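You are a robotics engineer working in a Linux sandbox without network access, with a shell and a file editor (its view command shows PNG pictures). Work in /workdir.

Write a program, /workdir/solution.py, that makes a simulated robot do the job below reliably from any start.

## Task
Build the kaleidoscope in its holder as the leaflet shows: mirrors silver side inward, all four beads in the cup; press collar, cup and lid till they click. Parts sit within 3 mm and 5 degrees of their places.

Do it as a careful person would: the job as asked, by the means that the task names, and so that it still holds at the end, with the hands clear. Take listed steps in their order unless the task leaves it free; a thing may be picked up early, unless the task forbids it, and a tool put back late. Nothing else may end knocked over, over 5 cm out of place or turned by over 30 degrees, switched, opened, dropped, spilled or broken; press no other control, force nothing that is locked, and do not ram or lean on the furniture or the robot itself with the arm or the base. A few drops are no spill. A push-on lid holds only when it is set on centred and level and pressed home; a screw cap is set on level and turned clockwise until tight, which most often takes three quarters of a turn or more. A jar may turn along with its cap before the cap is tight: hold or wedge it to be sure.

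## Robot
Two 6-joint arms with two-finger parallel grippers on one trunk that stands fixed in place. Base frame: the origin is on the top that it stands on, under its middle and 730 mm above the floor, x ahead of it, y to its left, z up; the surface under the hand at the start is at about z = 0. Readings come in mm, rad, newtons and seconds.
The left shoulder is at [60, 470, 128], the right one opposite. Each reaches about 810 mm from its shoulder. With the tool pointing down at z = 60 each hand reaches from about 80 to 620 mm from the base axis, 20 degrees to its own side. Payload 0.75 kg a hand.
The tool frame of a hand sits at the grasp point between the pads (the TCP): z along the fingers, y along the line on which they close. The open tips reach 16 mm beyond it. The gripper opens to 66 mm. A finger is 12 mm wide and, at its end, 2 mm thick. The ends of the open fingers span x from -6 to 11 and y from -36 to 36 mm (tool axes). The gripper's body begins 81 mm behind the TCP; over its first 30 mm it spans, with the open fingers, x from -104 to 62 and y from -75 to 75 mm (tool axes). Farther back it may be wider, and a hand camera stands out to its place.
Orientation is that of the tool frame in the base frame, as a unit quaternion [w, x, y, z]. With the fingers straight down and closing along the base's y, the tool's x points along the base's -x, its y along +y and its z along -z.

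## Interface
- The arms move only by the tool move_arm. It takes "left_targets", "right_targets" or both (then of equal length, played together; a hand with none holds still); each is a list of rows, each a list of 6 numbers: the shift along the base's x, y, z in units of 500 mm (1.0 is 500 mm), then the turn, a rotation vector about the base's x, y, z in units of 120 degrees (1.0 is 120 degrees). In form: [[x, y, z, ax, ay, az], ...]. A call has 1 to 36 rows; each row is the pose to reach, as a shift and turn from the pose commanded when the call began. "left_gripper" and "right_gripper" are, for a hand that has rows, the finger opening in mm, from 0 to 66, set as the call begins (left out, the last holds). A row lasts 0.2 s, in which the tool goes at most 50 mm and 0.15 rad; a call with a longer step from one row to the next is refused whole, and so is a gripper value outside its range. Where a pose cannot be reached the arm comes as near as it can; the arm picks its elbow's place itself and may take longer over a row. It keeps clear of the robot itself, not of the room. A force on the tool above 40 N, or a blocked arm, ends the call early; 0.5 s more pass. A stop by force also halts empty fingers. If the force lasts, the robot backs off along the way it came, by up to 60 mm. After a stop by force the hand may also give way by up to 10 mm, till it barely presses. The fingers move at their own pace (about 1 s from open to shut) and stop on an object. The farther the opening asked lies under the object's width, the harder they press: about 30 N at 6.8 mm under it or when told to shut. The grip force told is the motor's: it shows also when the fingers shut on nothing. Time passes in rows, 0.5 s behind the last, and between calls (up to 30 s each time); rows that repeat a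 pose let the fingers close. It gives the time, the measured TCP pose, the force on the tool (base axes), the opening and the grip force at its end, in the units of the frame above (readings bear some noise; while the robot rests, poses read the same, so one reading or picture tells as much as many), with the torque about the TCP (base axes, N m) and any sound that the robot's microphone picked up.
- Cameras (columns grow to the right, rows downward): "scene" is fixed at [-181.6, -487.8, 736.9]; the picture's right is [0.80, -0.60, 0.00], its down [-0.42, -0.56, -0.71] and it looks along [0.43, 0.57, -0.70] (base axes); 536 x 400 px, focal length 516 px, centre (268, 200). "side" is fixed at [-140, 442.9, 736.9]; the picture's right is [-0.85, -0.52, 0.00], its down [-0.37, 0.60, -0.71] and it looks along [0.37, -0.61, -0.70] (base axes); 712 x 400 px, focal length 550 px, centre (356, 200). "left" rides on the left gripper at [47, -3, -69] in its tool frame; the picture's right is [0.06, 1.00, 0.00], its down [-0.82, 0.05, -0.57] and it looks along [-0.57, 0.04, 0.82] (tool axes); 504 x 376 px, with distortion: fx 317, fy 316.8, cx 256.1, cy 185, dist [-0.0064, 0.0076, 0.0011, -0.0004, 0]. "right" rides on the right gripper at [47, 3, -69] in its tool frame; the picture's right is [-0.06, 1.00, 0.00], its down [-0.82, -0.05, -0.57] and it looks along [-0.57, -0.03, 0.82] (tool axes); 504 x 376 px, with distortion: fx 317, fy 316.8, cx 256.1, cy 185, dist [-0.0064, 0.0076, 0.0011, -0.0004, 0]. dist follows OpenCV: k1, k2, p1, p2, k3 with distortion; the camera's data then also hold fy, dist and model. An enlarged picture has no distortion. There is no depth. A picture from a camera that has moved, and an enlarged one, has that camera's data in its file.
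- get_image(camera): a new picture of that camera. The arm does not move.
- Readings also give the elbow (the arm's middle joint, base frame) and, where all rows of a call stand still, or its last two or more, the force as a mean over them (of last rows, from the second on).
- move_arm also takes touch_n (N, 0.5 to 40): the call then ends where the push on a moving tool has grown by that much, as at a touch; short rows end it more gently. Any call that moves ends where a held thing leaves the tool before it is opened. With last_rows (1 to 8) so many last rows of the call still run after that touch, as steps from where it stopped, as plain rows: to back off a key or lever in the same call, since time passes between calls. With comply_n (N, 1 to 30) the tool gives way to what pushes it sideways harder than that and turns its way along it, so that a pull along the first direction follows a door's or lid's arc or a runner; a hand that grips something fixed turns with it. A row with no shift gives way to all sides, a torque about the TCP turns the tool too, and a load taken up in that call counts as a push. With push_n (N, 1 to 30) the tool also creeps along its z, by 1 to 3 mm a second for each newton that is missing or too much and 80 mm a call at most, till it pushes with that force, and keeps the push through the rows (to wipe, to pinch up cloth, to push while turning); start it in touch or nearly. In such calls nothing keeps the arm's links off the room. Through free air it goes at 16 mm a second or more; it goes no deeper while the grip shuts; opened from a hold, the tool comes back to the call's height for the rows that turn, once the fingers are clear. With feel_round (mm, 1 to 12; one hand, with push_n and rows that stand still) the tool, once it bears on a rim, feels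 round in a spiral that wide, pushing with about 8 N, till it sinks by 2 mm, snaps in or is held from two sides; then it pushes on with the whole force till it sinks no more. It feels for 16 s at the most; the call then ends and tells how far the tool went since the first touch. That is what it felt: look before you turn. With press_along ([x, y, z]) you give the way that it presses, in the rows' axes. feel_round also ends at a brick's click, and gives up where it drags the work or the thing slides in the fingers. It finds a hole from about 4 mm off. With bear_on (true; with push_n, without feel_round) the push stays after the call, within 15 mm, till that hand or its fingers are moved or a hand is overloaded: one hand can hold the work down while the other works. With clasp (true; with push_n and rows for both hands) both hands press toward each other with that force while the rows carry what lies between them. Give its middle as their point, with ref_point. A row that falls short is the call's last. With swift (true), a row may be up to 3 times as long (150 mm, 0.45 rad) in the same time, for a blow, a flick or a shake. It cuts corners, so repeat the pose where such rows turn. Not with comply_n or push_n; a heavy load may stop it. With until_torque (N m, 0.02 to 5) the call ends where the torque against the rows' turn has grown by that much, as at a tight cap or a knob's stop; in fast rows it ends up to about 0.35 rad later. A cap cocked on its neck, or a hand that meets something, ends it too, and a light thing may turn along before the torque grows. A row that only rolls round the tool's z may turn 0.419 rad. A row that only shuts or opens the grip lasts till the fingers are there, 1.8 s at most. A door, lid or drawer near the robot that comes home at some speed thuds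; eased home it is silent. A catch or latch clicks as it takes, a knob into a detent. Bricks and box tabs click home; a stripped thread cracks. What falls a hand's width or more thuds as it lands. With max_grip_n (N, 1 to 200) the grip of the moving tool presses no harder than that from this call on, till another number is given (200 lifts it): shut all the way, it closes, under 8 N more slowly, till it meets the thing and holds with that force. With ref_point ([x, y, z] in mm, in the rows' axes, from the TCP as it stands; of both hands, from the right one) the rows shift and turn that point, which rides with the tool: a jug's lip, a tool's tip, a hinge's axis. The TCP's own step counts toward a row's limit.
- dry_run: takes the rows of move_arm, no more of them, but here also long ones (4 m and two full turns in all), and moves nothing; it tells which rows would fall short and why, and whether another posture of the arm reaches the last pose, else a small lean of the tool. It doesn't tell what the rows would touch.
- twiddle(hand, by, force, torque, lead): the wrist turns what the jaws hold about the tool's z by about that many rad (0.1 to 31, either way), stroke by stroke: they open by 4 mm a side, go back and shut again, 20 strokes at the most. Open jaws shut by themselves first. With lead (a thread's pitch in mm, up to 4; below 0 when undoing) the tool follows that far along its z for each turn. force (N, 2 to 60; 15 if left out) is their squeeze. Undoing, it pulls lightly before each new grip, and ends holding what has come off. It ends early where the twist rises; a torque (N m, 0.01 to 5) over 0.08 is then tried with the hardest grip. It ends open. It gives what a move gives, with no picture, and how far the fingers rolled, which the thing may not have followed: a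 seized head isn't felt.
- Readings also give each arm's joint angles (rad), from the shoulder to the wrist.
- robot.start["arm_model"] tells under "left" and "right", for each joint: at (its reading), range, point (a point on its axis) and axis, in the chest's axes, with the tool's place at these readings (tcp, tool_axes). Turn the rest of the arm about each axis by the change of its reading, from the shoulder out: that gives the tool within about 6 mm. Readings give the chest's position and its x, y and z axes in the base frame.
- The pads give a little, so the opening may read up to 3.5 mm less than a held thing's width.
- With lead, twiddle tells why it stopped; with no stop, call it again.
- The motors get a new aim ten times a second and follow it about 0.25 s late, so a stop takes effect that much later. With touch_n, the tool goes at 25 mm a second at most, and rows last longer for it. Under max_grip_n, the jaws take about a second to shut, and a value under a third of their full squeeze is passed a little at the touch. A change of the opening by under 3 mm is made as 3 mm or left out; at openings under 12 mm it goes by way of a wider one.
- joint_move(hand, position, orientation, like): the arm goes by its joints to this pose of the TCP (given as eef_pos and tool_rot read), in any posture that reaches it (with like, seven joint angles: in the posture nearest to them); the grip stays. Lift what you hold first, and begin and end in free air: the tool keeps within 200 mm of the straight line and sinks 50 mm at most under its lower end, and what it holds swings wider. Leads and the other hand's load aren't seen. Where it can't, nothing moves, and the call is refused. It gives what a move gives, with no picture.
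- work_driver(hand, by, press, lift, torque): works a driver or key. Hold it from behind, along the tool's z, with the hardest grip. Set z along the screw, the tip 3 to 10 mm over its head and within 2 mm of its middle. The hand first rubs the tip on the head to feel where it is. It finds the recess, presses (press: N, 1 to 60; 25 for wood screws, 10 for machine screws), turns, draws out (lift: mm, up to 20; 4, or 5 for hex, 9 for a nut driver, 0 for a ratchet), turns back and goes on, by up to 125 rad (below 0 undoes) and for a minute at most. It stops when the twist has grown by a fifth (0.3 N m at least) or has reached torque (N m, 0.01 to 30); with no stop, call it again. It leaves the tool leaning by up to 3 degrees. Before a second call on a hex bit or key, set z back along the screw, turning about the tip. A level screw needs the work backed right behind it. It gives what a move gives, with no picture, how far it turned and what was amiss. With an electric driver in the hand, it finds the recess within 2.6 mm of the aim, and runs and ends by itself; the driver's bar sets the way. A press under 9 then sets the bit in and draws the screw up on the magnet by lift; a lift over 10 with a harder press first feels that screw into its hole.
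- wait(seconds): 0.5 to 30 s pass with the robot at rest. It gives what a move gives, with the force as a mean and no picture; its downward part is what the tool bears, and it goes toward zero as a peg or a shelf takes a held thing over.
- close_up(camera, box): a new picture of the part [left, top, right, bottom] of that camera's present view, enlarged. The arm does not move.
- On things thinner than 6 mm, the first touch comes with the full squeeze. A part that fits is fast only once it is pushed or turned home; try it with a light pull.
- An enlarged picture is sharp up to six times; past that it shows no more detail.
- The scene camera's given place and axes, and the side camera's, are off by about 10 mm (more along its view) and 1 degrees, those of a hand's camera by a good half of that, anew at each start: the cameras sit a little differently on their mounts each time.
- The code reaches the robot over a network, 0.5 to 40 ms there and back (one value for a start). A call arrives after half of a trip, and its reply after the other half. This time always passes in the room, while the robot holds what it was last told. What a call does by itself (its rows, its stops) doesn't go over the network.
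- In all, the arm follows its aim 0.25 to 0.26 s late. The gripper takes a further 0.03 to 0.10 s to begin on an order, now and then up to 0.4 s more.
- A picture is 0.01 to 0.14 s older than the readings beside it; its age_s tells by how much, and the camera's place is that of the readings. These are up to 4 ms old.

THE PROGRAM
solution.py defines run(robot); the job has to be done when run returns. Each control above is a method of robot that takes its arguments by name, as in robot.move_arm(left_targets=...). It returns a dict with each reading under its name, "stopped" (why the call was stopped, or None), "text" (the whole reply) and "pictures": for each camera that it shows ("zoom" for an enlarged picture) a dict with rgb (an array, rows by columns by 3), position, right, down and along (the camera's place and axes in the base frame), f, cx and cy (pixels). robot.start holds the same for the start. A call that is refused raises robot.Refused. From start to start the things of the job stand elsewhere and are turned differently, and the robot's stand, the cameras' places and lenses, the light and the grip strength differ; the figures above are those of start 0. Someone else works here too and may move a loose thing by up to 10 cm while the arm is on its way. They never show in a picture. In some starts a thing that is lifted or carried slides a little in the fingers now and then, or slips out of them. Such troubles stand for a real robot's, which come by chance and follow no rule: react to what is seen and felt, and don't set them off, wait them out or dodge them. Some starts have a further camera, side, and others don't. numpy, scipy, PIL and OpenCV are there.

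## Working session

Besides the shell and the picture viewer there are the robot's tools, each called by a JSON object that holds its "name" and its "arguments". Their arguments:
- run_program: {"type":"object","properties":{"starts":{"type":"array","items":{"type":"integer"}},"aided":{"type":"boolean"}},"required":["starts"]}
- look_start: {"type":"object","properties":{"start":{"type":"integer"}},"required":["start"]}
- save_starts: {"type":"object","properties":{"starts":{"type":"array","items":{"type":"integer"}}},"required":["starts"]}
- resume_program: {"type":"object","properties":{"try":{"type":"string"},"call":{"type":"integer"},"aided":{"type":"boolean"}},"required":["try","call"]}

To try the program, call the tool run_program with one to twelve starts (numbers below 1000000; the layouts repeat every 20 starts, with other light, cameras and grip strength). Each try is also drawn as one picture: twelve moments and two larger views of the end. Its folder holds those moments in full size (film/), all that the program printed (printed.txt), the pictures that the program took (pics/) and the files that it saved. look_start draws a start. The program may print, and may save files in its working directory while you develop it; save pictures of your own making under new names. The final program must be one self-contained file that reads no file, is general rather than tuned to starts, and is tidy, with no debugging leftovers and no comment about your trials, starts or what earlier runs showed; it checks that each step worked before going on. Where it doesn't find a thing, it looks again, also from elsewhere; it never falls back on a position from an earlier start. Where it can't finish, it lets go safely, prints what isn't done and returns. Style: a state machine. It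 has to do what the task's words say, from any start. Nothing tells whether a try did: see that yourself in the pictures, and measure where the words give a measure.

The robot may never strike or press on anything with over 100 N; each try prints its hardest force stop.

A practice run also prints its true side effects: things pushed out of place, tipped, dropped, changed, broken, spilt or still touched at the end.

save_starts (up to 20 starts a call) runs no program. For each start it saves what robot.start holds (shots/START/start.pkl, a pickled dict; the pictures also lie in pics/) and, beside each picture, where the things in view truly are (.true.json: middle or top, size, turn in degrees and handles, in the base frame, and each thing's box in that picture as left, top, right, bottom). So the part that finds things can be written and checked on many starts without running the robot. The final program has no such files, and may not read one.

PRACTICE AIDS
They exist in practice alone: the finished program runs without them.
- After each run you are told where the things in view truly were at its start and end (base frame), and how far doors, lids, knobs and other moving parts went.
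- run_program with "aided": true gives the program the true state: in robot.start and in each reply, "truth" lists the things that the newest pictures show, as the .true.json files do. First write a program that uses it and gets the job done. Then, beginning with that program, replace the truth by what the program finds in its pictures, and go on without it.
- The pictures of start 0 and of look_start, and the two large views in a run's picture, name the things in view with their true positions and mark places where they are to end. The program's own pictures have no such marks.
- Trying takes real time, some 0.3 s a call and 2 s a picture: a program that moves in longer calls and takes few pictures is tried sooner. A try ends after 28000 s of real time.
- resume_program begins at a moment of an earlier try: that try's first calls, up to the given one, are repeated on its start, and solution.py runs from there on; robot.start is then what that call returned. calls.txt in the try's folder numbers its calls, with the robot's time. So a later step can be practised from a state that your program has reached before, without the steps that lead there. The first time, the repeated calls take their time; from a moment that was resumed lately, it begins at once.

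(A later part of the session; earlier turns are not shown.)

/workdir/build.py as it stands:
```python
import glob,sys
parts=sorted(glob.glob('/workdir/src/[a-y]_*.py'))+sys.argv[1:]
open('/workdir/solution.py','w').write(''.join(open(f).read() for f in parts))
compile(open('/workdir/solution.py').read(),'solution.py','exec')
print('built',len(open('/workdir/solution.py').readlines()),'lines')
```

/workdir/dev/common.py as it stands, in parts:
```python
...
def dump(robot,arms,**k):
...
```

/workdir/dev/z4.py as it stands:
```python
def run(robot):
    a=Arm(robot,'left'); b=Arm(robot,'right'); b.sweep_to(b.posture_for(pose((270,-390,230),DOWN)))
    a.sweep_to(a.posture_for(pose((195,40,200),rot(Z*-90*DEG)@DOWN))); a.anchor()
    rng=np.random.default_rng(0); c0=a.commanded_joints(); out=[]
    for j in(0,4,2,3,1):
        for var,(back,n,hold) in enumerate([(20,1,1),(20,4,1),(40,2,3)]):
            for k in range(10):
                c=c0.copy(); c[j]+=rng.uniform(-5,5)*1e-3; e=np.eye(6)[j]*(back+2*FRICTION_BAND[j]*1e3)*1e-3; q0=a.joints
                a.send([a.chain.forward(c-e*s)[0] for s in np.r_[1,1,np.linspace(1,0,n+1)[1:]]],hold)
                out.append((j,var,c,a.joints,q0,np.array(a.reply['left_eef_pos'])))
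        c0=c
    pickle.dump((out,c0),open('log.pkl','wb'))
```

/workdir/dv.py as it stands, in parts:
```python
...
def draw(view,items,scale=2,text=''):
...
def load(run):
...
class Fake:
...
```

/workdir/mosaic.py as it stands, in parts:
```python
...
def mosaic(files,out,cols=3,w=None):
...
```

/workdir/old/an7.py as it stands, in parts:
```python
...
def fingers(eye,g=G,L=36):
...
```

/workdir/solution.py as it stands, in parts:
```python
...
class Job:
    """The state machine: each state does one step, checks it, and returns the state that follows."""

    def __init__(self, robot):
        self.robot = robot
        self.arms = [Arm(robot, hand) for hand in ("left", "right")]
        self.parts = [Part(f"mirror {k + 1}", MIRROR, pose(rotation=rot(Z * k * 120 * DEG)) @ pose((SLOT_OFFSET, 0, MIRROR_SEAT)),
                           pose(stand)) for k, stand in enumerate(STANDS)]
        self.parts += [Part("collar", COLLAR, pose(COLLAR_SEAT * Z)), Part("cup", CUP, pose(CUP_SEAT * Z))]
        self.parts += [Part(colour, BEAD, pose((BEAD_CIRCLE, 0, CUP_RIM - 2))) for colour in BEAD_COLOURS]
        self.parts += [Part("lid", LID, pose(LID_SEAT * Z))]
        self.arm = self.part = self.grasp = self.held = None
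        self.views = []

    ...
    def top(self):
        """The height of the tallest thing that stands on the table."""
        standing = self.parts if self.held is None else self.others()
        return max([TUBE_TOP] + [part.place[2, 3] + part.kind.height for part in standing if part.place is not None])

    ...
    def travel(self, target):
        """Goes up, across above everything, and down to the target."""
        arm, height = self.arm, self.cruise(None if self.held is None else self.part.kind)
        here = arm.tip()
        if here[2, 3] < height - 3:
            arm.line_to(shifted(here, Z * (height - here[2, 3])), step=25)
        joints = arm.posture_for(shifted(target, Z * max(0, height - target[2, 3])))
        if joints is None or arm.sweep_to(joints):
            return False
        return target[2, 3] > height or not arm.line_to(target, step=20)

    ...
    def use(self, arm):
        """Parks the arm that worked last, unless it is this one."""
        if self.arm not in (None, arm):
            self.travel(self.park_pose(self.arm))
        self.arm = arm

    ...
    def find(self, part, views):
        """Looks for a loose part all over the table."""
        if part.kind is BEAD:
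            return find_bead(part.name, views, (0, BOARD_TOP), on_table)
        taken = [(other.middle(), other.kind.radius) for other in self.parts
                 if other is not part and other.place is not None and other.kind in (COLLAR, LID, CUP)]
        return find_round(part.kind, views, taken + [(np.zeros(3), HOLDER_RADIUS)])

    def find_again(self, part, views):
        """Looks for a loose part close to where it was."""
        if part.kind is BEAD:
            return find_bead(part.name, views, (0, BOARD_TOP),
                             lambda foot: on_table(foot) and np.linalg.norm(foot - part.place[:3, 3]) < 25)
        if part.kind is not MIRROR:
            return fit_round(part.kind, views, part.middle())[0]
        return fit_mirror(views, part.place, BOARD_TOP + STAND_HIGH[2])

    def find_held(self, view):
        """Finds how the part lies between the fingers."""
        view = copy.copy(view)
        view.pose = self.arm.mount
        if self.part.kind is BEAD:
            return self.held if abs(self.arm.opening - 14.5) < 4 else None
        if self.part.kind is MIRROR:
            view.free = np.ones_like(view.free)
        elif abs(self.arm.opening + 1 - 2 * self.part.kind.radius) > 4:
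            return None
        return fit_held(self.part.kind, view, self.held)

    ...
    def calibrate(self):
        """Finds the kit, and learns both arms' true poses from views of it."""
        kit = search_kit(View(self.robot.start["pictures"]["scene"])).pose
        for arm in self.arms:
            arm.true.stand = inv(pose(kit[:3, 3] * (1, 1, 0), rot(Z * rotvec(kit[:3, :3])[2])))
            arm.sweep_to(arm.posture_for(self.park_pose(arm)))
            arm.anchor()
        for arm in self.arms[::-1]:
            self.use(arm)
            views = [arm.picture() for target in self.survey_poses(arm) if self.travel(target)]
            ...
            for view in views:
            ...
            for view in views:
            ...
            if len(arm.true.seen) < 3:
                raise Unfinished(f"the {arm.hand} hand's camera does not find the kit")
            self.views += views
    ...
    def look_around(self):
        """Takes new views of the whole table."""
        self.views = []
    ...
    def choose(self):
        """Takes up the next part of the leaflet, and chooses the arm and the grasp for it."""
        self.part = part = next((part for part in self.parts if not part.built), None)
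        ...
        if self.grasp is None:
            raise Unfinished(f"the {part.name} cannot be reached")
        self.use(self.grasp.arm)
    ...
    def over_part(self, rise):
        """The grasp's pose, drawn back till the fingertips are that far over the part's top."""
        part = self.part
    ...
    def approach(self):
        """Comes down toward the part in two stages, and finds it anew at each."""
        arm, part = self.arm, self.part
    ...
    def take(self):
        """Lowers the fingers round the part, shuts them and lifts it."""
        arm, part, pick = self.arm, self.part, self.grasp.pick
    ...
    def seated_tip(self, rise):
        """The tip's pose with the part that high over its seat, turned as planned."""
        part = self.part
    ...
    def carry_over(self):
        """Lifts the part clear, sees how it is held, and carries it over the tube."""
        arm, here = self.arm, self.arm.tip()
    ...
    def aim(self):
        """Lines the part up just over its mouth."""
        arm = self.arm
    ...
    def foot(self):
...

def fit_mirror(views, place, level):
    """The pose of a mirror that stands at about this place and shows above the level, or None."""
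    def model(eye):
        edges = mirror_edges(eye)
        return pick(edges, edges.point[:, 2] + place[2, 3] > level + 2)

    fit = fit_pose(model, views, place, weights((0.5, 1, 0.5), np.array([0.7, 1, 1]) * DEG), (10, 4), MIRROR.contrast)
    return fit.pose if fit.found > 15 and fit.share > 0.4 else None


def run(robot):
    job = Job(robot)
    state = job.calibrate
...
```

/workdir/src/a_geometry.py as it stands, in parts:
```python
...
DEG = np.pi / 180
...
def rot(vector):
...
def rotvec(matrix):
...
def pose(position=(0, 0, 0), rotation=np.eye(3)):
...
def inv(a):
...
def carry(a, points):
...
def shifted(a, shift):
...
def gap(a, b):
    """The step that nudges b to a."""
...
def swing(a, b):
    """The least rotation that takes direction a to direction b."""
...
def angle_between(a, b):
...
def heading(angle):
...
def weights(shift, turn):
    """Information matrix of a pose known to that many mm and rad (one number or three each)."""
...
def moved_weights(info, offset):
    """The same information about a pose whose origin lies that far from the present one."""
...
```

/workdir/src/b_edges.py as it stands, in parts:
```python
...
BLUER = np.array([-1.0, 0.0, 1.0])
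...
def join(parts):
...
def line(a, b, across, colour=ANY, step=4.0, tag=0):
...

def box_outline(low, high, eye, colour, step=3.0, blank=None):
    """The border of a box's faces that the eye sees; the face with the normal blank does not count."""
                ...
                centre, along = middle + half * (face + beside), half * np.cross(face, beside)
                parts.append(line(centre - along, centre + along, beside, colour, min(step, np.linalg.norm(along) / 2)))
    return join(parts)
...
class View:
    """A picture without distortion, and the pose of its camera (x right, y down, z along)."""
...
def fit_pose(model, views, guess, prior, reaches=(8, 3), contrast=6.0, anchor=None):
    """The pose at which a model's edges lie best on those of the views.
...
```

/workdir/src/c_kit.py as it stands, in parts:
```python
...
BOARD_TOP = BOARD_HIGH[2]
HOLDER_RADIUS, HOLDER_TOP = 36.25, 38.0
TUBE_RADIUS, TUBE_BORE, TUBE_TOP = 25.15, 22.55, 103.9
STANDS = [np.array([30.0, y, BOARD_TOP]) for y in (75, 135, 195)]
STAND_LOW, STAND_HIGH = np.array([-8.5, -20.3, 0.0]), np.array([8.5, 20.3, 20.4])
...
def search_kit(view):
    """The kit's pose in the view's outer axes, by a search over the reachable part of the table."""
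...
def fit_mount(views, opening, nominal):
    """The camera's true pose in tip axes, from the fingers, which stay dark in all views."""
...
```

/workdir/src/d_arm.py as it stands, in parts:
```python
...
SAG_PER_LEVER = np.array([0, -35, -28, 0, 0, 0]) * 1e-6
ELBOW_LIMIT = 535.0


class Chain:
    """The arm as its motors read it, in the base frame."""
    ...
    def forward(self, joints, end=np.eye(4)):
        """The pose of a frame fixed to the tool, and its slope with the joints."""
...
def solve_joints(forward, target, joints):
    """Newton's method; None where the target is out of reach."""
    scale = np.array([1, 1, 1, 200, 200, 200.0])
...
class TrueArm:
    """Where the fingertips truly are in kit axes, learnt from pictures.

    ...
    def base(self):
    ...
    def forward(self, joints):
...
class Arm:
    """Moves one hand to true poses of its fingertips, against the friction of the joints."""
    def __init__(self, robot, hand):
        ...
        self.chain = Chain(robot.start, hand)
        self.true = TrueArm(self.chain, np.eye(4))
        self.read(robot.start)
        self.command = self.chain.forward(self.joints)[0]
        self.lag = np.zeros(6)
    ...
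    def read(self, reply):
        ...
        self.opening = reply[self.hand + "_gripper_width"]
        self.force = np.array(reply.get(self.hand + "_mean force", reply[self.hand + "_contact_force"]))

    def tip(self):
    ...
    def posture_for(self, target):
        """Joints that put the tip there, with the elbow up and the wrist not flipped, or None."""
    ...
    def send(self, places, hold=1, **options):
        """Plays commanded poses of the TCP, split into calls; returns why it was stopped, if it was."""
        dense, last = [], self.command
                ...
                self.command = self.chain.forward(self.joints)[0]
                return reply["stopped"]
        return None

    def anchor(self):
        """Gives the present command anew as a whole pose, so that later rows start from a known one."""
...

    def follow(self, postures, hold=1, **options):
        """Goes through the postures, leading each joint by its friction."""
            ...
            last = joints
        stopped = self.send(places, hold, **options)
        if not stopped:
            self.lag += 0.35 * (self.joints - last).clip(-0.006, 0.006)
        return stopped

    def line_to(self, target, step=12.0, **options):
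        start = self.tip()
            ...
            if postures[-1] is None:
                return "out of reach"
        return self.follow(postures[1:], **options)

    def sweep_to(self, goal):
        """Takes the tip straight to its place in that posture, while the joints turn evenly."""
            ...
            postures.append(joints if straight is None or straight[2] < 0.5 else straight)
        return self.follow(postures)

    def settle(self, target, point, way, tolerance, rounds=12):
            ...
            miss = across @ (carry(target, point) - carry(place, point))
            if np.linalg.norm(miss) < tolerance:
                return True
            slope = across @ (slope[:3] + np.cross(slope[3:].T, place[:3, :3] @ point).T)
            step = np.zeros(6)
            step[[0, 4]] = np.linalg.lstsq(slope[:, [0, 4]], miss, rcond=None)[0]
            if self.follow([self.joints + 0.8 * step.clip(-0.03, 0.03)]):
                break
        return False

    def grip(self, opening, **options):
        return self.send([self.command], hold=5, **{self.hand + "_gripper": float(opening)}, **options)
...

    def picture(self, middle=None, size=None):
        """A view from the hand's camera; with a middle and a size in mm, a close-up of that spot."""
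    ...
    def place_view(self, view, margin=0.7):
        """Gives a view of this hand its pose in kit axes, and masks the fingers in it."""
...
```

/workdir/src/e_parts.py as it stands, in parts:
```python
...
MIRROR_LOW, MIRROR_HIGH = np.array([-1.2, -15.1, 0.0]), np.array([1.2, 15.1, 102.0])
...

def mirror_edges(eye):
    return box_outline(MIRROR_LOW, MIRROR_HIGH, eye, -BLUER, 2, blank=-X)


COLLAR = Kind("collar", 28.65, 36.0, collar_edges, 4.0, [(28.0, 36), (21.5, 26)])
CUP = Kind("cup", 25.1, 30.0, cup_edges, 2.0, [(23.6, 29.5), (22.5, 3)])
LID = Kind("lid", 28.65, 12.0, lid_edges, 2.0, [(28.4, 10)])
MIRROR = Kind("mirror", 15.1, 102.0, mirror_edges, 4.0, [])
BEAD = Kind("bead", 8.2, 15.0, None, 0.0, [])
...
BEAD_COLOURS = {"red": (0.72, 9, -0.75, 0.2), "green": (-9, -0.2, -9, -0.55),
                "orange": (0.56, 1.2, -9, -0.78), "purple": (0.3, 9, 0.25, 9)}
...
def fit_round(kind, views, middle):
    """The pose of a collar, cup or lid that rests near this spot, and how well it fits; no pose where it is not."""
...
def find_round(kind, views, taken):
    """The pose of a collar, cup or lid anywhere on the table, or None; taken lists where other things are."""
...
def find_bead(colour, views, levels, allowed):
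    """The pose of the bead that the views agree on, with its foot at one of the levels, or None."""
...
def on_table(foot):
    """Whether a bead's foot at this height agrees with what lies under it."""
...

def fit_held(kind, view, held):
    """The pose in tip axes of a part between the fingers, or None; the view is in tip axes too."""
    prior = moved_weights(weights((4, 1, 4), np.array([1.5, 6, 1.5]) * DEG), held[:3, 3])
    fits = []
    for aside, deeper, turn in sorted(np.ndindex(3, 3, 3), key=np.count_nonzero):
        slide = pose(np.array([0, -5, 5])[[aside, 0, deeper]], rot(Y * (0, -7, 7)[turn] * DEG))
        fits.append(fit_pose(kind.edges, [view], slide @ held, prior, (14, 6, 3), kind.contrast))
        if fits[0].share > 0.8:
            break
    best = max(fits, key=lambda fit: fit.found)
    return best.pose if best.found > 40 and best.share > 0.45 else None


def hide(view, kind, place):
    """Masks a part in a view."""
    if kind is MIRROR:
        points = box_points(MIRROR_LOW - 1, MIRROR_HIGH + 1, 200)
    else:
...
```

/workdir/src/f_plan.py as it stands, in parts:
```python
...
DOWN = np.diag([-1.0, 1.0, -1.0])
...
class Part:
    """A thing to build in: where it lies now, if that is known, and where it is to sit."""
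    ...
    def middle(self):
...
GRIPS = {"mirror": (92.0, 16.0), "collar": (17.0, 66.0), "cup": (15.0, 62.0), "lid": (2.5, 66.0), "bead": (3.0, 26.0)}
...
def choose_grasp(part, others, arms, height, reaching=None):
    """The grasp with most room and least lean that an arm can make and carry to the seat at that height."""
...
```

View /workdir/pics/m.png

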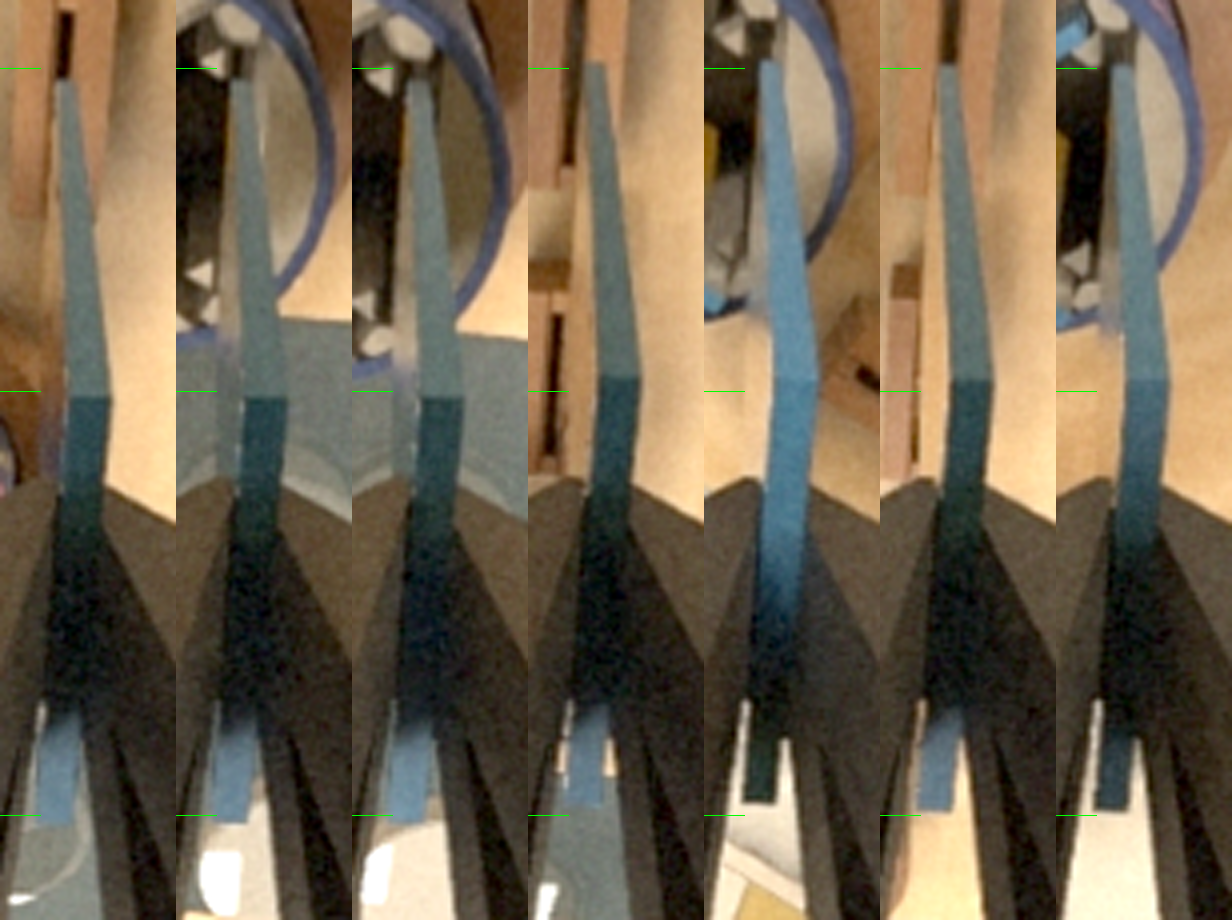

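```bash
cd /workdir && python3 - <<'E'
import re
p='src/e_parts.py'; s=open(p).read()
s=s.replace('''def mirror_edges(eye):
    return box_outline(MIRROR_LOW, MIRROR_HIGH, eye, -BLUER, 2, blank=-X)
''','''def mirror_edges(eye):
    corner = MIRROR_HIGH * (1, np.sign(eye[1]), 1)
    return join([box_outline(MIRROR_LOW, MIRROR_HIGH, eye, -BLUER, 3, blank=-X, least=10),
                 line(corner * (-1, 1, 1), corner, Z, step=0.3)])
''')
a=s.index('def fit_held'); b=s.index('def hide')
s=s[:a]+'''def fit_held(kind, view, held):
    """The pose in tip axes of a part between the fingers, or None; the view is in tip axes too."""
    def attempt(guess, shift, turn, reaches):
        prior = moved_weights(weights((shift, 1, shift), np.array([1.5, turn, 1.5]) * DEG), held[:3, 3])
        return fit_pose(kind.edges, [view], guess, prior, reaches, kind.contrast, held)

    best = attempt(held, 0.8, 2, (8, 3))
    if best.share < 0.85:
        for aside, deeper, turn in np.ndindex(3, 3, 5):
            slide = pose((5 * aside - 5, 0, 5 * deeper - 3), rot(Y * (turn - 2) * 7 * DEG))
            fit = attempt(slide @ held, 4, 8, (14, 6, 3))
            if fit.found > best.found + 4:
                best = fit
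    return best.pose if best.found > 40 and best.share > 0.45 else None


'''+s[b:]
open(p,'w').write(s)
p='src/b_edges.py'; s=open(p).read()
s=s.replace('def box_outline(low, high, eye, colour, step=3.0, blank=None):','def box_outline(low, high, eye, colour, step=3.0, blank=None, least=4):')
s=s.replace('''                parts.append(line(centre - along, centre + along, beside, colour, min(step, np.linalg.norm(along) / 2)))''','''                parts.append(line(centre - along, centre + along, beside, colour, min(step, 2 * np.linalg.norm(along) / least)))''')
open(p,'w').write(s)
E
cat > dev/t3.py <<'E'
from dv import *
D=load('011_start101'); V=D['views']; rng=np.random.default_rng(0)
for k in (12,13,14,18,19,20,24,25,26,30,31,36,37,78,79):
    v=V[k]; w=copy.copy(v); w.pose=v.mount; kind={'m':MIRROR,'co':COLLAR,'cu':CUP,'l':LID}[v.part[0] if v.part[0] in 'ml' else v.part[:2]]
    if kind is MIRROR: w.free=np.ones_like(w.free); h=V[12 if k<18 else 18 if k<24 else 24].held
    else:
        w.free=np.ones_like(w.free); Arm.place_view(type('A',(),dict(mount=v.mount,true=type('T',(),dict(forward=lambda j:[np.eye(4)]))))(),w); h=v.held
    t=time.time(); r=fit_held(kind,w,h); t=time.time()-t
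    f=fit_pose(kind.edges,[w],r,weights(.01,.0001),(3,),kind.contrast)
    out=[]
    for i in range(6):
        sl=pose(rng.normal(0,1,3)*[2.5,0,3],rot(Y*rng.normal()*5*DEG)); r2=fit_held(kind,w,sl@h)
        out.append(None if r2 is None else (r2[:3,3]-r[:3,3])[[0,2]].round(1).tolist())
    print(k,h[:3,3],'->',r[:3,3],r[:2,2]/DEG,f.found,round(f.share,2),f'{t:.2f}s',out)
E
python3 - < dev/t3.py
```

```text
12 [-0.33  0.   91.94] -> [-1.26  0.25 91.27] [ 0.67 -0.15] 107 0.92 0.02s [[-0.0, 0.2], [0.0, -0.2], [0.1, -0.3], [0.1, -0.3], [0.1, -0.3], [0.1, -0.3]]
13 [-0.33  0.   91.94] -> [-1.23 -0.01 91.4 ] [0.62 0.02] 95 0.82 0.41s [[0.0, -0.1], [0.0, -0.1], [0.0, 0.1], [0.0, -0.0], [0.0, -0.0], [0.0, -0.0]]
14 [-0.33  0.   91.94] -> [-1.22 -0.04 90.59] [ 0.79 -0.06] 91 0.78 0.38s [[-0.0, 0.1], [0.1, -0.3], [0.1, -0.4], [-0.0, 0.0], [-0.0, 0.1], [-0.1, 0.1]]
18 [ 0.96  0.   92.42] -> [ 0.71  0.01 91.9 ] [ 0.09 -0.05] 105 0.91 0.01s [[0.0, -0.0], [0.0, -0.0], [0.0, -0.1], [0.0, -0.0], [0.0, -0.0], [-0.0, 0.2]]
19 [ 0.96  0.   92.42] -> [ 0.67  0.06 92.47] [-0.09 -0.02] 106 0.91 0.01s [[0.9, -6.5], [-0.0, 0.0], [0.9, -6.4], [-0.0, 0.1], [-0.0, 0.1], [-0.0, 0.1]]
20 [ 0.96  0.   92.42] -> [ 0.75  0.07 92.43] [-0.12 -0.04] 100 0.86 0.01s [[-0.0, 0.0], [0.0, -0.1], [0.0, -0.0], [-0.0, 0.0], [0.0, -0.0], [-0.0, 0.0]]
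24 [ 0.05  0.   91.62] -> [ 0.48  0.25 91.38] [ 0.2  -0.15] 110 0.95 0.01s [[0.4, -2.9], [-0.0, 0.0], [-0.0, -0.0], [0.0, -0.1], [0.1, -0.2], [0.0, -0.1]]
25 [ 0.05  0.   91.62] -> [ 0.38  0.08 91.39] [ 0.26 -0.05] 102 0.88 0.01s [[-0.0, -0.0], [0.0, -0.0], [0.0, -0.1], [-0.0, 0.2], [0.0, -0.0], [0.0, -0.1]]
26 [ 0.05  0.   91.62] -> [ 0.39  0.05 91.36] [ 0.26 -0.04] 100 0.86 0.01s [[0.0, -0.1], [0.0, -0.1], [0.0, -0.1], [0.0, -0.1], [0.0, -0.0], [0.0, -0.1]]
30 [ 0.09  0.   16.73] -> [-0.03 -0.01 16.35] [0.08 0.07] 245 0.94 0.01s [[-0.0, -0.0], [0.0, -0.0], [-0.0, 0.0], [-0.0, 0.0], [0.0, -0.0], [0.0, -0.0]]
31 [-0.03 -0.01 16.35] -> [ 0.13 -0.01 16.32] [-0.13  0.07] 229 0.87 0.01s [[0.0, 0.0], [0.0, 0.0], [-0.0, 0.0], [0.0, -0.0], [0.0, -0.0], [-0.0, 0.0]]
36 [ 2.17  0.   15.76] -> [ 2.13 -0.11 16.06] [-5.74  0.28] 199 0.88 0.01s [[0.0, -0.0], [-0.0, 0.0], [0.0, -0.0], [-0.0, 0.0], [0.0, -0.0], [-0.0, 0.0]]
37 [ 2.13 -0.11 16.06] -> [ 2.17 -0.08 16.06] [-5.78  0.14] 194 0.86 0.48s [[0.0, -0.0], [0.0, -0.0], [0.0, -0.0], [0.0, -0.0], [0.0, -0.0], [0.1, -0.1]]
78 [-0.3  0.   1.9] -> [-0.46  0.01  1.95] [ 0.82 -0.22] 136 0.93 0.01s [[-0.0, 0.0], [0.0, -0.0], [0.1, -0.1], [-0.0, 0.0], [0.0, -0.0], [-0.0, 0.0]]
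79 [-0.47  0.03  1.97] -> [-0.58  0.01  2.12] [1.14 0.14] 133 0.92 0.01s [[-0.0, 0.0], [-0.0, 0.0], [0.0, -0.0], [0.0, -0.0], [0.0, -0.0], [-0.0, 0.1]]
```

```bash
cd /workdir && python3 - <<'E'
p='src/e_parts.py'; s=open(p).read()
s=s.replace('''    if best.share < 0.85:
        for aside, deeper, turn in np.ndindex(3, 3, 5):
            slide = pose((5 * aside - 5, 0, 5 * deeper - 3), rot(Y * (turn - 2) * 7 * DEG))
            fit = attempt(slide @ held, 4, 8, (14, 6, 3))
            if fit.found > best.found + 4:
                best = fit
    return best.pose if best.found > 40 and best.share > 0.45 else None
''','''    slid = max((attempt(pose((aside, 0, deeper), rot(Y * turn * DEG)) @ held, 4, 8, (14, 6, 3))
                for aside in (-5, 0, 5) for deeper in (-3, 2, 7) for turn in range(-14, 15, 7)), key=lambda fit: fit.found)
    best = slid if slid.found > 1.04 * best.found + 1 else best
    return best.pose if best.found > 40 and best.share > 0.45 else None
''')
open(p,'w').write(s)

p='src/d_arm.py'; s=open(p).read()
s=s.replace('''class Chain:''','''class Stopped(Exception):
    """A move ended early, or could not be made."""


class Chain:''')
s=s.replace('''        self.true = TrueArm(self.chain, np.eye(4))
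        self.read(robot.start)''','''        self.true = TrueArm(self.chain, np.eye(4))
        self.clicked = False
        self.read(robot.start)''')
s=s.replace('''        self.force = np.array(reply.get(self.hand + "_mean force", reply[self.hand + "_contact_force"]))
''','''        self.clicked |= any(sound in str(reply.get("heard")) for sound in ("snap", "click"))
''')
s=s.replace('''split into calls; returns why it was stopped, if it was."""''','''split into calls."""''')
s=s.replace('''                return reply["stopped"]
        return None
''','''                raise Stopped(reply["stopped"])
''')
s=s.replace('''    def follow(self, postures, hold=1, **options):''','''    def follow(self, postures):''')
s=s.replace('''        stopped = self.send(places, hold, **options)
        if not stopped:
            self.lag += 0.35 * (self.joints - last).clip(-0.006, 0.006)
        return stopped

    def line_to(self, target, step=12.0, **options):''','''        self.send(places)
        self.lag += 0.35 * (self.joints - last).clip(-0.006, 0.006)

    def line_to(self, target, step=12.0):''')
s=s.replace('''                return "out of reach"
        return self.follow(postures[1:], **options)
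''','''                raise Stopped("out of reach")
        self.follow(postures[1:])

    def rise(self, height, step=12.0):
        self.line_to(shifted(self.tip(), height * Z), step)
''')
s=s.replace('''        return self.follow(postures)
''','''        self.follow(postures)
''')
s=s.replace('''            if self.follow([self.joints + 0.8 * step.clip(-0.03, 0.03)]):
                break
        return False
''','''            self.follow([self.joints + 0.8 * step.clip(-0.03, 0.03)])
''')
s=s.replace('''            if np.linalg.norm(miss) < tolerance:
                return True
''','''            if np.linalg.norm(miss) < tolerance:
                return
''')
a=s.index('    def grip(self'); b=s.index('    def picture(self')
s=s[:a]+'''    def grip(self, opening):
        self.send([self.command], hold=5, **{self.hand + "_gripper": float(opening)})

    def press_down(self, lowest):
        """Presses ever harder till something clicks or the tip sinks to that height, then eases off."""
        down = self.chain.forward(self.joints)[0][:3, :3] @ self.tip()[:3, :3].T @ -Z
        height = self.tip()[2, 3]
        for force in PRESS_FORCES:
            if self.clicked or self.tip()[2, 3] < lowest:
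                break
            self.send([self.command], hold=7, push_n=force, press_along=down.tolist())
        self.send([self.command], hold=7, push_n=1, press_along=down.tolist())
        self.command = shifted(self.command, down * (height - self.tip()[2, 3]))

'''+s[b:]
s=s.replace('''ELBOW_LIMIT = 535.0
''','''ELBOW_LIMIT = 535.0
PRESS_FORCES = (9, 14, 18, 22, 26, 30)
''')
open(p,'w').write(s)
E
cat > src/g_job.py <<'E'


# ---------------------------------------------------------------- the job

SLOT_OFFSET, MIRROR_SEAT, COLLAR_SEAT, CUP_SEAT, LID_SEAT = 11.8, 16.0, 94.0, 120.0, 141.0
CUP_FLOOR, CUP_RIM, BEAD_CIRCLE = CUP_SEAT + 3.9, CUP_SEAT + CUP.height, 12.6
MOUTHS = {"mirror": TUBE_TOP, "collar": TUBE_TOP, "cup": COLLAR_SEAT + COLLAR.height, "bead": CUP_RIM, "lid": CUP_RIM}
MOST_TRIES = 8

# Views of the left arm, mirrored for the right: the spot looked at, distance, yaw and slant in degrees.
SURVEY = [((-10, 50), 330, -90, 22), ((30, 110), 330, -150, 20), ((-10, 170), 300, -80, 8),
          ((-60, 120), 330, -20, 15), ((-20, 130), 320, 45, 22)]


class Unfinished(Exception):
    pass


def bead_spot(beads):
    """Where to let a bead go: by the cup's wall, clear of those in it and leaving room for more."""
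    spots = BEAD_CIRCLE * heading(np.arange(0, 360, 10) * DEG)
    room = np.min([np.linalg.norm((spots - bead[:3, 3])[:, :2], axis=1) for bead in beads] + [np.full(len(spots), 99)], 0)
    return pose(spots[np.abs(room - 18.5).argmin()] + (CUP_RIM - 2) * Z)


class Job:
    """The state machine: each state does one step, checks it, and returns the state that follows."""

    def __init__(self, robot):
        self.robot = robot
        self.arms = [Arm(robot, hand) for hand in ("left", "right")]
        self.parts = [Part(f"mirror {k + 1}", MIRROR, pose(rotation=rot(Z * k * 120 * DEG)) @ pose((SLOT_OFFSET, 0, MIRROR_SEAT)),
                           pose(stand)) for k, stand in enumerate(STANDS)]
        self.parts += [Part("collar", COLLAR, pose(COLLAR_SEAT * Z)), Part("cup", CUP, pose(CUP_SEAT * Z))]
        self.parts += [Part(colour, BEAD, bead_spot([])) for colour in BEAD_COLOURS]
        self.parts += [Part("lid", LID, pose(LID_SEAT * Z))]
        self.arm = self.part = self.grasp = self.held = None
        self.views = []

    def others(self):
        return [part for part in self.parts if part is not self.part]

    def count_try(self):
        self.part.tries += 1
        if self.part.tries > MOST_TRIES:
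            raise Unfinished(f"the {self.part.name} could not be built in")

    # ---- getting about

    def top(self):
        """The height of the tallest thing that stands on the table."""
        return max([TUBE_TOP] + [part.place[2, 3] + part.kind.height for part in self.parts if part.place is not None])

    def cruise(self, kind=None):
        return self.top() + (GRIPS["mirror"][0] + 12 if kind is MIRROR else 40)

    def lift_clear(self):
        height = self.cruise(None if self.held is None else self.part.kind)
        if self.arm.tip()[2, 3] < height - 3:
            self.arm.rise(height - self.arm.tip()[2, 3], step=25)
        return height

    def travel(self, target):
        """Goes up, across above everything, and down to the target."""
        height = self.lift_clear()
        joints = self.arm.posture_for(shifted(target, Z * max(0, height - target[2, 3])))
        if joints is None:
            raise Stopped("out of reach")
        self.arm.sweep_to(joints)
        if target[2, 3] < height:
            self.arm.line_to(target, step=20)

    def park_pose(self, arm):
        return arm.true.base() @ pose((270, 390 * np.sign(arm.chain.points[0][1]), 230), DOWN)

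    def use(self, arm):
        """Parks the arm that worked last, unless it is this one."""
        if self.arm not in (None, arm):
            self.travel(self.park_pose(self.arm))
        self.arm = arm

    # ---- looking

    def capped(self):
        return any(part.built for part in self.parts if part.kind is COLLAR)

    def look(self):
        view = self.arm.picture()
        if self.held is not None:
            hide(view, self.part.kind, self.arm.tip() @ self.held)
        self.arm.learn_from(view, self.capped())
        self.arm.place_view(view)
        return view

    def survey(self, look):
        """Views of the table from the working arm's side."""
        arm, views = self.arm, []
        side = np.sign(arm.chain.points[0][1])
        for (x, y), distance, yaw, slant in SURVEY:
            turn = rot(Z * side * yaw * DEG) @ rot(Y * (35 - slant) * DEG) @ DOWN
            camera = pose(rotation=turn) @ arm.mount
            target = pose((x, side * y, BOARD_TOP) - camera[:3, 2] * distance - camera[:3, 3], turn)
            if arm.posture_for(target) is not None:
                self.travel(target)
                views.append(look())
        return views

    def find(self, part, views):
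        """Looks for a loose part all over the table."""
        if part.kind is BEAD:
            return find_bead(part.name, views, (0, BOARD_TOP), on_table)
        if part.kind is MIRROR:
            return fit_mirror(views, pose(STANDS[self.parts.index(part)]), BOARD_TOP + STAND_HIGH[2])
        taken = [(other.middle(), other.kind.radius) for other in self.parts
                 if other is not part and other.place is not None and other.kind in (COLLAR, LID, CUP)]
        return find_round(part.kind, views, taken + [(np.zeros(3), HOLDER_RADIUS)])

    def find_again(self, part, views):
        """Looks for a loose part close to where it was."""
        if part.kind is BEAD:
            return find_bead(part.name, views, (0, BOARD_TOP),
                             lambda foot: on_table(foot) and np.linalg.norm(foot - part.place[:3, 3]) < 25)
        if part.kind is not MIRROR:
            return fit_round(part.kind, views, part.middle())[0]
        return fit_mirror(views, part.place, BOARD_TOP + STAND_HIGH[2])

    def find_held(self, view):
        """Finds how the part lies between the fingers."""
        view = copy.copy(view)
        view.pose = self.arm.mount
        if self.part.kind is BEAD:
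            return self.held if abs(self.arm.opening - 14.5) < 4 else None
        if self.part.kind is MIRROR:
            view.free = np.ones_like(view.free)
        elif abs(self.arm.opening + 1 - 2 * self.part.kind.radius) > 4:
            return None
        return fit_held(self.part.kind, view, self.held)

    def find_seated(self, part, view):
        """Looks for a part on its seat."""
        if part.kind is BEAD:
            return find_bead(part.name, [view], (CUP_FLOOR, CUP_FLOOR + 10), lambda foot: np.hypot(*foot[:2]) < 18)
        if part.kind is MIRROR:
            return fit_mirror([view], part.seat, TUBE_TOP - 2)
        fit = fit_pose(part.kind.edges, [view], part.seat, weights(2, 2 * DEG), (10, 5, 3), part.kind.contrast)
        return fit.pose if fit.share > 0.45 else None

    # ---- states

    def calibrate(self):
        """Finds the kit, and learns both arms' true poses from views of it."""
        kit = search_kit(View(self.robot.start["pictures"]["scene"])).pose
        for arm in self.arms:
            arm.true.stand = inv(pose(kit[:3, 3] * (1, 1, 0), rot(Z * rotvec(kit[:3, :3])[2])))
            arm.sweep_to(arm.posture_for(self.park_pose(arm)))
            arm.anchor()
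        for arm in self.arms[::-1]:
            self.use(arm)
            views = self.survey(arm.picture)
            arm.mount = fit_mount(views, arm.opening, arm.mount)[0]
            for view in views:
                arm.place_view(view)
                arm.learn_from(view)
            for view in views:
                arm.place_view(view)
            if len(arm.true.seen) < 3:
                raise Unfinished(f"the {arm.hand} hand's camera does not find the kit")
            self.views += views
        return self.find_parts

    def find_parts(self):
        for kind in (COLLAR, LID, CUP, BEAD, MIRROR):
            for part in self.parts:
                if part.kind is kind and not part.built:
                    part.place = self.find(part, self.views)
        return self.choose

    def look_around(self):
        """Takes new views of the whole table."""
        self.views = []
        for arm in sorted(self.arms, key=lambda arm: arm is not self.arm):
            self.use(arm)
            self.lift_clear()
            arm.grip(66)
            self.views += self.survey(self.look)
        for part in self.parts:
            if not part.built:
                part.place = None
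        return self.find_parts

    def choose(self):
        """Takes up the next part of the leaflet, and chooses the arm and the grasp for it."""
        self.part = part = next((part for part in self.parts if not part.built), None)
        if part is None:
            return self.finish
        self.count_try()
        if part.place is None:
            return self.look_around
        if part.kind is BEAD:
            part.seat = bead_spot([other.place for other in self.parts if other.kind is BEAD and other.built])
        self.grasp = choose_grasp(part, self.others(), self.arms, self.cruise(part.kind))
        if self.grasp is None:
            raise Unfinished(f"the {part.name} cannot be reached")
        self.use(self.grasp.arm)
        return self.approach

    def over_part(self, rise):
        """The grasp's pose, drawn back till the fingertips are that far over the part's top."""
        part = self.part
        return shifted(self.grasp.pick, part.place[:3, 2] * (part.kind.height - GRIPS[part.kind.name][0] + rise))

    def approach(self):
        """Comes down toward the part in two stages, and finds it anew at each."""
        arm, part = self.arm, self.part
        self.lift_clear()
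        arm.grip(self.grasp.opening)
        for go, rise in ((self.travel, 60), (arm.line_to, 14)):
            go(self.over_part(rise))
            view = self.look()
            place = self.find_again(part, [view])
            if place is None:
                part.place = self.find(part, [view])
                return self.choose
            hold = inv(part.place) @ self.grasp.pick
            turn = place[:3, :3] if part.kind is MIRROR else swing(part.place[:3, 2], place[:3, 2]) @ part.place[:3, :3]
            moved = np.linalg.norm(place[:3, 3] - part.place[:3, 3]) + 50 * angle_between(place[:3, 2], part.place[:3, 2])
            part.place = pose(place[:3, 3], turn)
            if moved > 8:
                return self.choose
            self.grasp = self.grasp._replace(pick=part.place @ hold)
        return self.take

    def take(self):
        """Lowers the fingers round the part, shuts them and lifts it."""
        arm, part, pick = self.arm, self.part, self.grasp.pick
        way = -part.place[:3, 2]
        arm.line_to(self.over_part(5))
        arm.settle(pick, np.zeros(3), way, 0.8)
        arm.line_to(shifted(pick, -2 * way), step=6)
        arm.settle(pick, np.zeros(3), way, 0.8, rounds=4)
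        for _ in range(3):
            short = (pick[:3, 3] - arm.tip()[:3, 3]) @ way
            if short > 1.2:
                arm.line_to(shifted(arm.tip(), short * way))
        if (pick[:3, 3] - arm.tip()[:3, 3]) @ way > 3.5:
            arm.line_to(self.over_part(30))
            return self.look_around
        arm.grip(0)
        self.held, part.place = inv(arm.tip()) @ part.place, None
        self.held[1, 3] = 0
        arm.clicked = False
        arm.line_to(shifted(arm.tip(), -way * (35 if part.kind is MIRROR else 15)), step=8)
        return self.carry_over

    def seated_tip(self, rise):
        """The tip's pose with the part that high over its seat, turned as planned."""
        part = self.part
        now = self.grasp.put @ self.held
        turn = part.seat[:3, :3] if part.kind is MIRROR else swing(now[:3, 2], Z) @ now[:3, :3]
        return pose(part.seat[:3, 3] + rise * Z, turn) @ inv(self.held)

    def over_mouth(self, rise):
        return self.seated_tip(MOUTHS[self.part.kind.name] + rise - self.part.seat[2, 3])

    def foot_height(self):
        return carry(self.arm.tip(), self.held[:3, 3])[2]

    def carry_over(self):
        """Lifts the part clear, sees how it is held, and carries it over the tube."""
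        self.lift_clear()
        self.held = self.find_held(self.look())
        if self.held is None:
            return self.look_around
        self.travel(self.seated_tip(self.top() + 10 - self.part.seat[2, 3]))
        return self.aim

    def aim(self):
        """Lines the part up just over its mouth."""
        arm = self.arm
        for rise in (8, 4):
            self.held = self.find_held(self.look())
            if self.held is None:
                return self.look_around
            if rise == 8:
                arm.settle(self.over_mouth(rise), self.held[:3, 3], Z, 1.0, rounds=5)
            arm.line_to(self.over_mouth(rise), step=6)
            arm.settle(self.over_mouth(rise), self.held[:3, 3], Z, 0.45)
        return self.release if self.part.kind is BEAD else self.insert

    def insert(self):
        """Lowers the part into its mouth; if it is held up on the way, lifts it to aim anew."""
        arm, part = self.arm, self.part
        mouth = MOUTHS[part.kind.name]
        for height in (mouth - 7, 65, 30, MIRROR_SEAT + 4) if part.kind is MIRROR else (mouth - 7,):
            arm.line_to(self.seated_tip(height - part.seat[2, 3]), step=4 if height > 80 else 8)
            if self.foot_height() > height + (4 if height > 80 else 7):
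                arm.line_to(self.over_mouth(10), step=8)
                self.count_try()
                return self.aim
        if part.kind is not MIRROR:
            return self.press
        arm.line_to(self.seated_tip(0))
        return self.release

    def press(self):
        """Presses the part home while holding it."""
        self.arm.press_down(self.seated_tip(-5)[2, 3])
        return self.release

    def release(self):
        arm, part = self.arm, self.part
        if part.kind is BEAD:
            arm.line_to(self.seated_tip(0))
        arm.grip({"mirror": 9, "bead": 22}.get(part.kind.name, 66))
        self.held, part.place = None, part.seat
        arm.rise(45, step=10)
        arm.anchor()
        return self.check

    def check(self):
        """Sees that the part sits where it should."""
        arm, part = self.arm, self.part
        arm.grip(66)
        view = self.look()
        part.place = self.find_seated(part, view)
        for other in self.others():
            if other.kind is BEAD and other.built and part.kind is BEAD:
                place = self.find_seated(other, view)
                other.place = other.place if place is None else place
        part.built = part.place is not None
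        if not part.built:
            raise Unfinished(f"the {part.name} is not on its seat")
        return self.choose

    def recover(self):
        """After a move that ended early: gets into free air, and sees whether the part is still held."""
        self.count_try()
        self.arm.rise(20)
        self.arm.anchor()
        return self.look_around if self.held is None else self.carry_over

    def finish(self):
        self.use(None)
        return None
E
python3 - <<'E'
p='/workdir/src/e_parts.py'; s=open(p).read()
s=s.replace('''def fit_held(kind''','''def fit_mirror(views, place, level):
    """The pose of a mirror that stands at about this place and shows above the level, or None."""
    def model(eye):
        edges = mirror_edges(eye)
        return pick(edges, edges.point[:, 2] + place[2, 3] > level + 2)

    prior = weights((0.5, 0.7, 0.3), np.array([0.5, 1, 2]) * DEG)
    fit = fit_pose(model, views, place, prior, (10, 4), MIRROR.contrast)
    return fit.pose if fit.found > 15 and fit.share > 0.4 else None


def fit_held(kind''')
open(p,'w').write(s)
open('/workdir/src/h_run.py','w').write('''

def run(robot):
    job = Job(robot)
    state = job.calibrate
    while state is not None:
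        try:
            state = state()
        except Stopped:
            state = job.recover
        except Unfinished as reason:
            print("Not done:", reason)
            return
''')
E
cat > dev/trace.py <<'E'


# ================= dev tracing
import pickle, time, traceback
np.set_printoptions(precision=2,suppress=True,linewidth=200)
_F=open('log.txt','w'); VIEWS=[]; JOB=[None]; STOP_AFTER=globals().get('STOP_AFTER'); TRUTH=[None]; NOTES=[]
def L(*a): print(' '.join(' '.join(str(x).split()) for x in a),file=_F,flush=True)
def P6(p): return 'None' if p is None else f'{p[:3,3]} z{p[:2,2]/DEG} yaw {np.arctan2(p[1,0],p[0,0])/DEG:.1f}'
def wrap(owner,name,after):
    f=getattr(owner,name)
    def g(*a,**k):
        r=f(*a,**k); after(r,*a,**k); return r
    g.__name__=name
    setattr(owner,name,g)
N=[0]
def F(arm): return np.array(arm.reply.get(arm.hand+'_mean force',arm.reply[arm.hand+'_contact_force'])).round(0)
def _read(r,arm,reply):
    N[0]+=1
    if reply.get('heard') or reply.get('stopped'): L('. !',reply.get('heard'),reply.get('stopped'),'F',F(arm),'w',arm.opening)
    if reply.get('stopped'): NOTES.append(f"{JOB[0].now}:{JOB[0].part and JOB[0].part.name}:{reply['stopped'][:40]}")
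wrap(Arm,'read',_read)
def _send(r,arm,places,hold=1,**o):
    if 'push_n' in o: L('. push',o['push_n'],'F',F(arm),'tip',P6(arm.tip()),'w',arm.opening)
wrap(Arm,'send',_send)
wrap(Arm,'line_to',lambda r,arm,t,*a,**o:L('. line',t[:3,3].round(1),'err',gap(arm.tip(),t)[:3].round(1),(gap(arm.tip(),t)[3:]/DEG).round(1),'F',F(arm)))
_settle=Arm.settle
def settle(arm,t,p,w,tol,rounds=12):
    n=N[0]; e0=carry(arm.tip(),p)-carry(t,p); _settle(arm,t,p,w,tol,rounds)
    if N[0]>n: L('. settle',N[0]-n,e0.round(1),'->',(carry(arm.tip(),p)-carry(t,p)).round(1))
Arm.settle=settle
wrap(Arm,'grip',lambda r,arm,o,**k:L('. grip',o,'->',arm.opening,arm.reply[arm.hand+'_grasp_force']))
NAMES={'mirror':'mirror strip','collar':'tube collar','cup':'bead cup','lid':'frosted lid','bead':'faceted bead'}
class Spy:
    def __init__(s,r): s.r=r; s.start=r.start; s.Refused=r.Refused
    def __getattr__(s,n):
        f=getattr(s.r,n)
        def g(*a,**k):
            out=f(*a,**k)
            if n in('get_image','close_up'): TRUTH[0]=out.get('truth')
            return out
        return g
def things(t): return (t.get('things',t) if isinstance(t,dict) else t) or []
ORIGIN=[None]
def TR(part,place=None):
    if not TRUTH[0] or ORIGIN[0] is None: return ''
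    c=[(np.array(t['centre'])-ORIGIN[0],t) for t in things(TRUTH[0]) if t['name']==NAMES[part.kind.name]]
    if place is not None and c:
        m=carry(place,Z*part.kind.height/2); d,t=min(c,key=lambda x:np.linalg.norm(x[0]-m))
        return f"| true {d} yaw {t.get('yaw')} tilt {t.get('tilt')} est-true {(m-d).round(1)}"
    return '| true '+' '.join(f"{d} tilt {t.get('tilt')};" for d,t in c)
def TUBE():
    c=[t for t in things(TRUTH[0] or []) if t['name']=='kaleidoscope tube']
    return f"tube {np.array(c[0]['centre'])-ORIGIN[0]} {c[0]['yaw']} {c[0]['tilt']}" if c and ORIGIN[0] is not None else ''
_learn=Arm.learn_from
def learn_from(arm,view,capped=False):
    b=view.pose@inv(arm.mount); f=_learn(arm,view,capped); g=gap(view.pose@inv(arm.mount),b)
    j=JOB[0]; view.hand=arm.hand; view.capped=capped; view.mount=arm.mount; view.held=j.held; view.part=j.part and j.part.name; view.state=getattr(j,'now',''); view.truth=TRUTH[0]
    VIEWS.append(view); L(f'. learn v{len(VIEWS)-1}',f and (f.found,round(f.share,2)),g[:3].round(1),(g[3:]/DEG).round(1)); return f
Arm.learn_from=learn_from
def _held(r,j,v): v.found=r; L('. held',P6(r),TR(j.part,None if r is None else j.arm.tip()@r))
wrap(Job,'find_held',_held)
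def _again(r,j,p,vs): vs[-1].place=r; L('. again',p.name,P6(r),TR(p,r))
wrap(Job,'find_again',_again)
def _seated(r,j,p,v): v.place=r; L('. seated',p.name,P6(r),TR(p,r),TUBE())
wrap(Job,'find_seated',_seated)
wrap(Job,'find',lambda r,j,p,vs:L('. find',p.name,P6(r)))
def _state(name):
    f=getattr(Job,name)
    def g(j):
        j.now=name; L(f'{name} {j.part.name if j.part else ""} {j.arm.hand if j.arm else ""} t={j.arm.reply["clock"] if j.arm else 0:.0f} n={N[0]}')
        if name in('look_around','recover'): NOTES.append(f'{name}:{j.part and j.part.name}')
        r=f(j)
        if STOP_AFTER and STOP_AFTER(j,r): return None
        return r
    g.__name__=name; setattr(Job,name,g)
import inspect
for _n,_f in list(vars(Job).items()):
    if _n in 'calibrate find_parts look_around choose approach take carry_over aim insert press release check recover finish give_up push_home set_down look_closer'.split(): _state(_n)
_init=Job.__init__
def init(j,robot): JOB[0]=j; j.now=''; _init(j,robot)
Job.__init__=init
_run=run
def run(robot):
    t0=time.time(); tube=[t for t in things(robot.start.get('truth') or []) if t['name']=='kaleidoscope tube']
    if tube: ORIGIN[0]=np.array(tube[0]['centre'])*(1,1,0)
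    try: _run(Spy(robot))
    except Exception: print(traceback.format_exc()[-500:]); L(traceback.format_exc())
    j=JOB[0]
    print('built',sum(p.built for p in j.parts),''.join(str(p.tries) for p in j.parts),f'{time.time()-t0:.0f}s',' '.join(NOTES)[:300])
    log=[]
    for v in VIEWS: d=dict(v.__dict__); d['rgb']=v.rgb.round().astype(np.uint8); log.append(d)
    pickle.dump(dict(log=log,start=dict(robot.start),arms={a.hand:dict(mount=a.mount,terms=a.true.terms,stand=a.true.stand,seen=a.true.seen,rest=a.true.rest) for a in j.arms}),open('log.pkl','wb'))
E
python3 build.py dev/trace.py && cat > dev/t4.py <<'E'
from dv import *
D=load('011_start101'); V=D['views']
J=Job(Fake(D['start'])); ims=[]
for k,v in enumerate(V):
    if v.state=='check':
        part=[p for p in J.parts if p.name==v.part][0]
        r=J.find_seated(part,v); print(k,v.part,None if r is None else (r[:3,3],r[:2,2]/DEG,np.arctan2(r[1,0],r[0,0])/DEG))
        if part.kind is BEAD: print([None if (q:=J.find_seated(p,v)) is None else q[:3,3] for p in J.parts if p.kind is BEAD])
        m=part.kind.edges
        if part.kind is MIRROR: m=lambda eye:pick(mirror_edges(eye),mirror_edges(eye).point[:,2]>88)
        ims.append(draw(v,[] if r is None or m is None else [(m,r)],1,f'{k} {v.part}'))
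mosaic(ims,'pics/m.png',4)
E
python3 - < dev/t4.py; df -h /workdir | tail -1; du -sh runs
```

```text
built 1550 lines
15 mirror 1 (array([11.77, -0.29, 16.2 ]), array([-0.26, -0.07]), np.float64(1.0857799155869265))
21 mirror 2 (array([-5.54, 10.22, 16.43]), array([-0.23, -0.09]), np.float64(120.09581697800327))
27 mirror 3 (array([ -5.93, -10.12,  16.13]), array([-0.04,  0.09]), np.float64(-119.61153721208477))
33 collar (array([-0.36, -0.59, 94.89]), array([ 0.07, -0.15]), np.float64(0.006579281545796037))
39 cup (array([  0.27,   0.31, 121.18]), array([ 0.22, -0.68]), np.float64(-0.023103143534698136))
45 red (array([  7.72,  -2.35, 123.9 ]), array([0., 0.]), np.float64(0.0))
[array([  7.72,  -2.35, 123.9 ]), None, None, None]
51 green (array([ -3.16,   7.29, 123.9 ]), array([0., 0.]), np.float64(0.0))
[array([  8.03,  -4.74, 123.9 ]), array([ -3.16,   7.29, 123.9 ]), None, None]
57 orange (array([-13.27,  -0.42, 123.9 ]), array([0., 0.]), np.float64(0.0))
[array([  7.26,  -2.95, 123.9 ]), array([ -1.42,  10.09, 123.9 ]), array([-13.27,  -0.42, 123.9 ]), None]
75 purple (array([ -3.35, -10.98, 123.9 ]), array([0., 0.]), np.float64(0.0))
[array([  9.8 ,   0.38, 123.9 ]), array([ -0.84,  12.74, 123.9 ]), array([-12.45,   1.21, 123.9 ]), array([ -3.35, -10.98, 123.9 ])]
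81 lid (array([ -0.53,   0.41, 142.66]), array([0.22, 0.66]), np.float64(0.0064775734804147))
/dev/vda        252G  2.3G   79G   3% /
790M	runs
```

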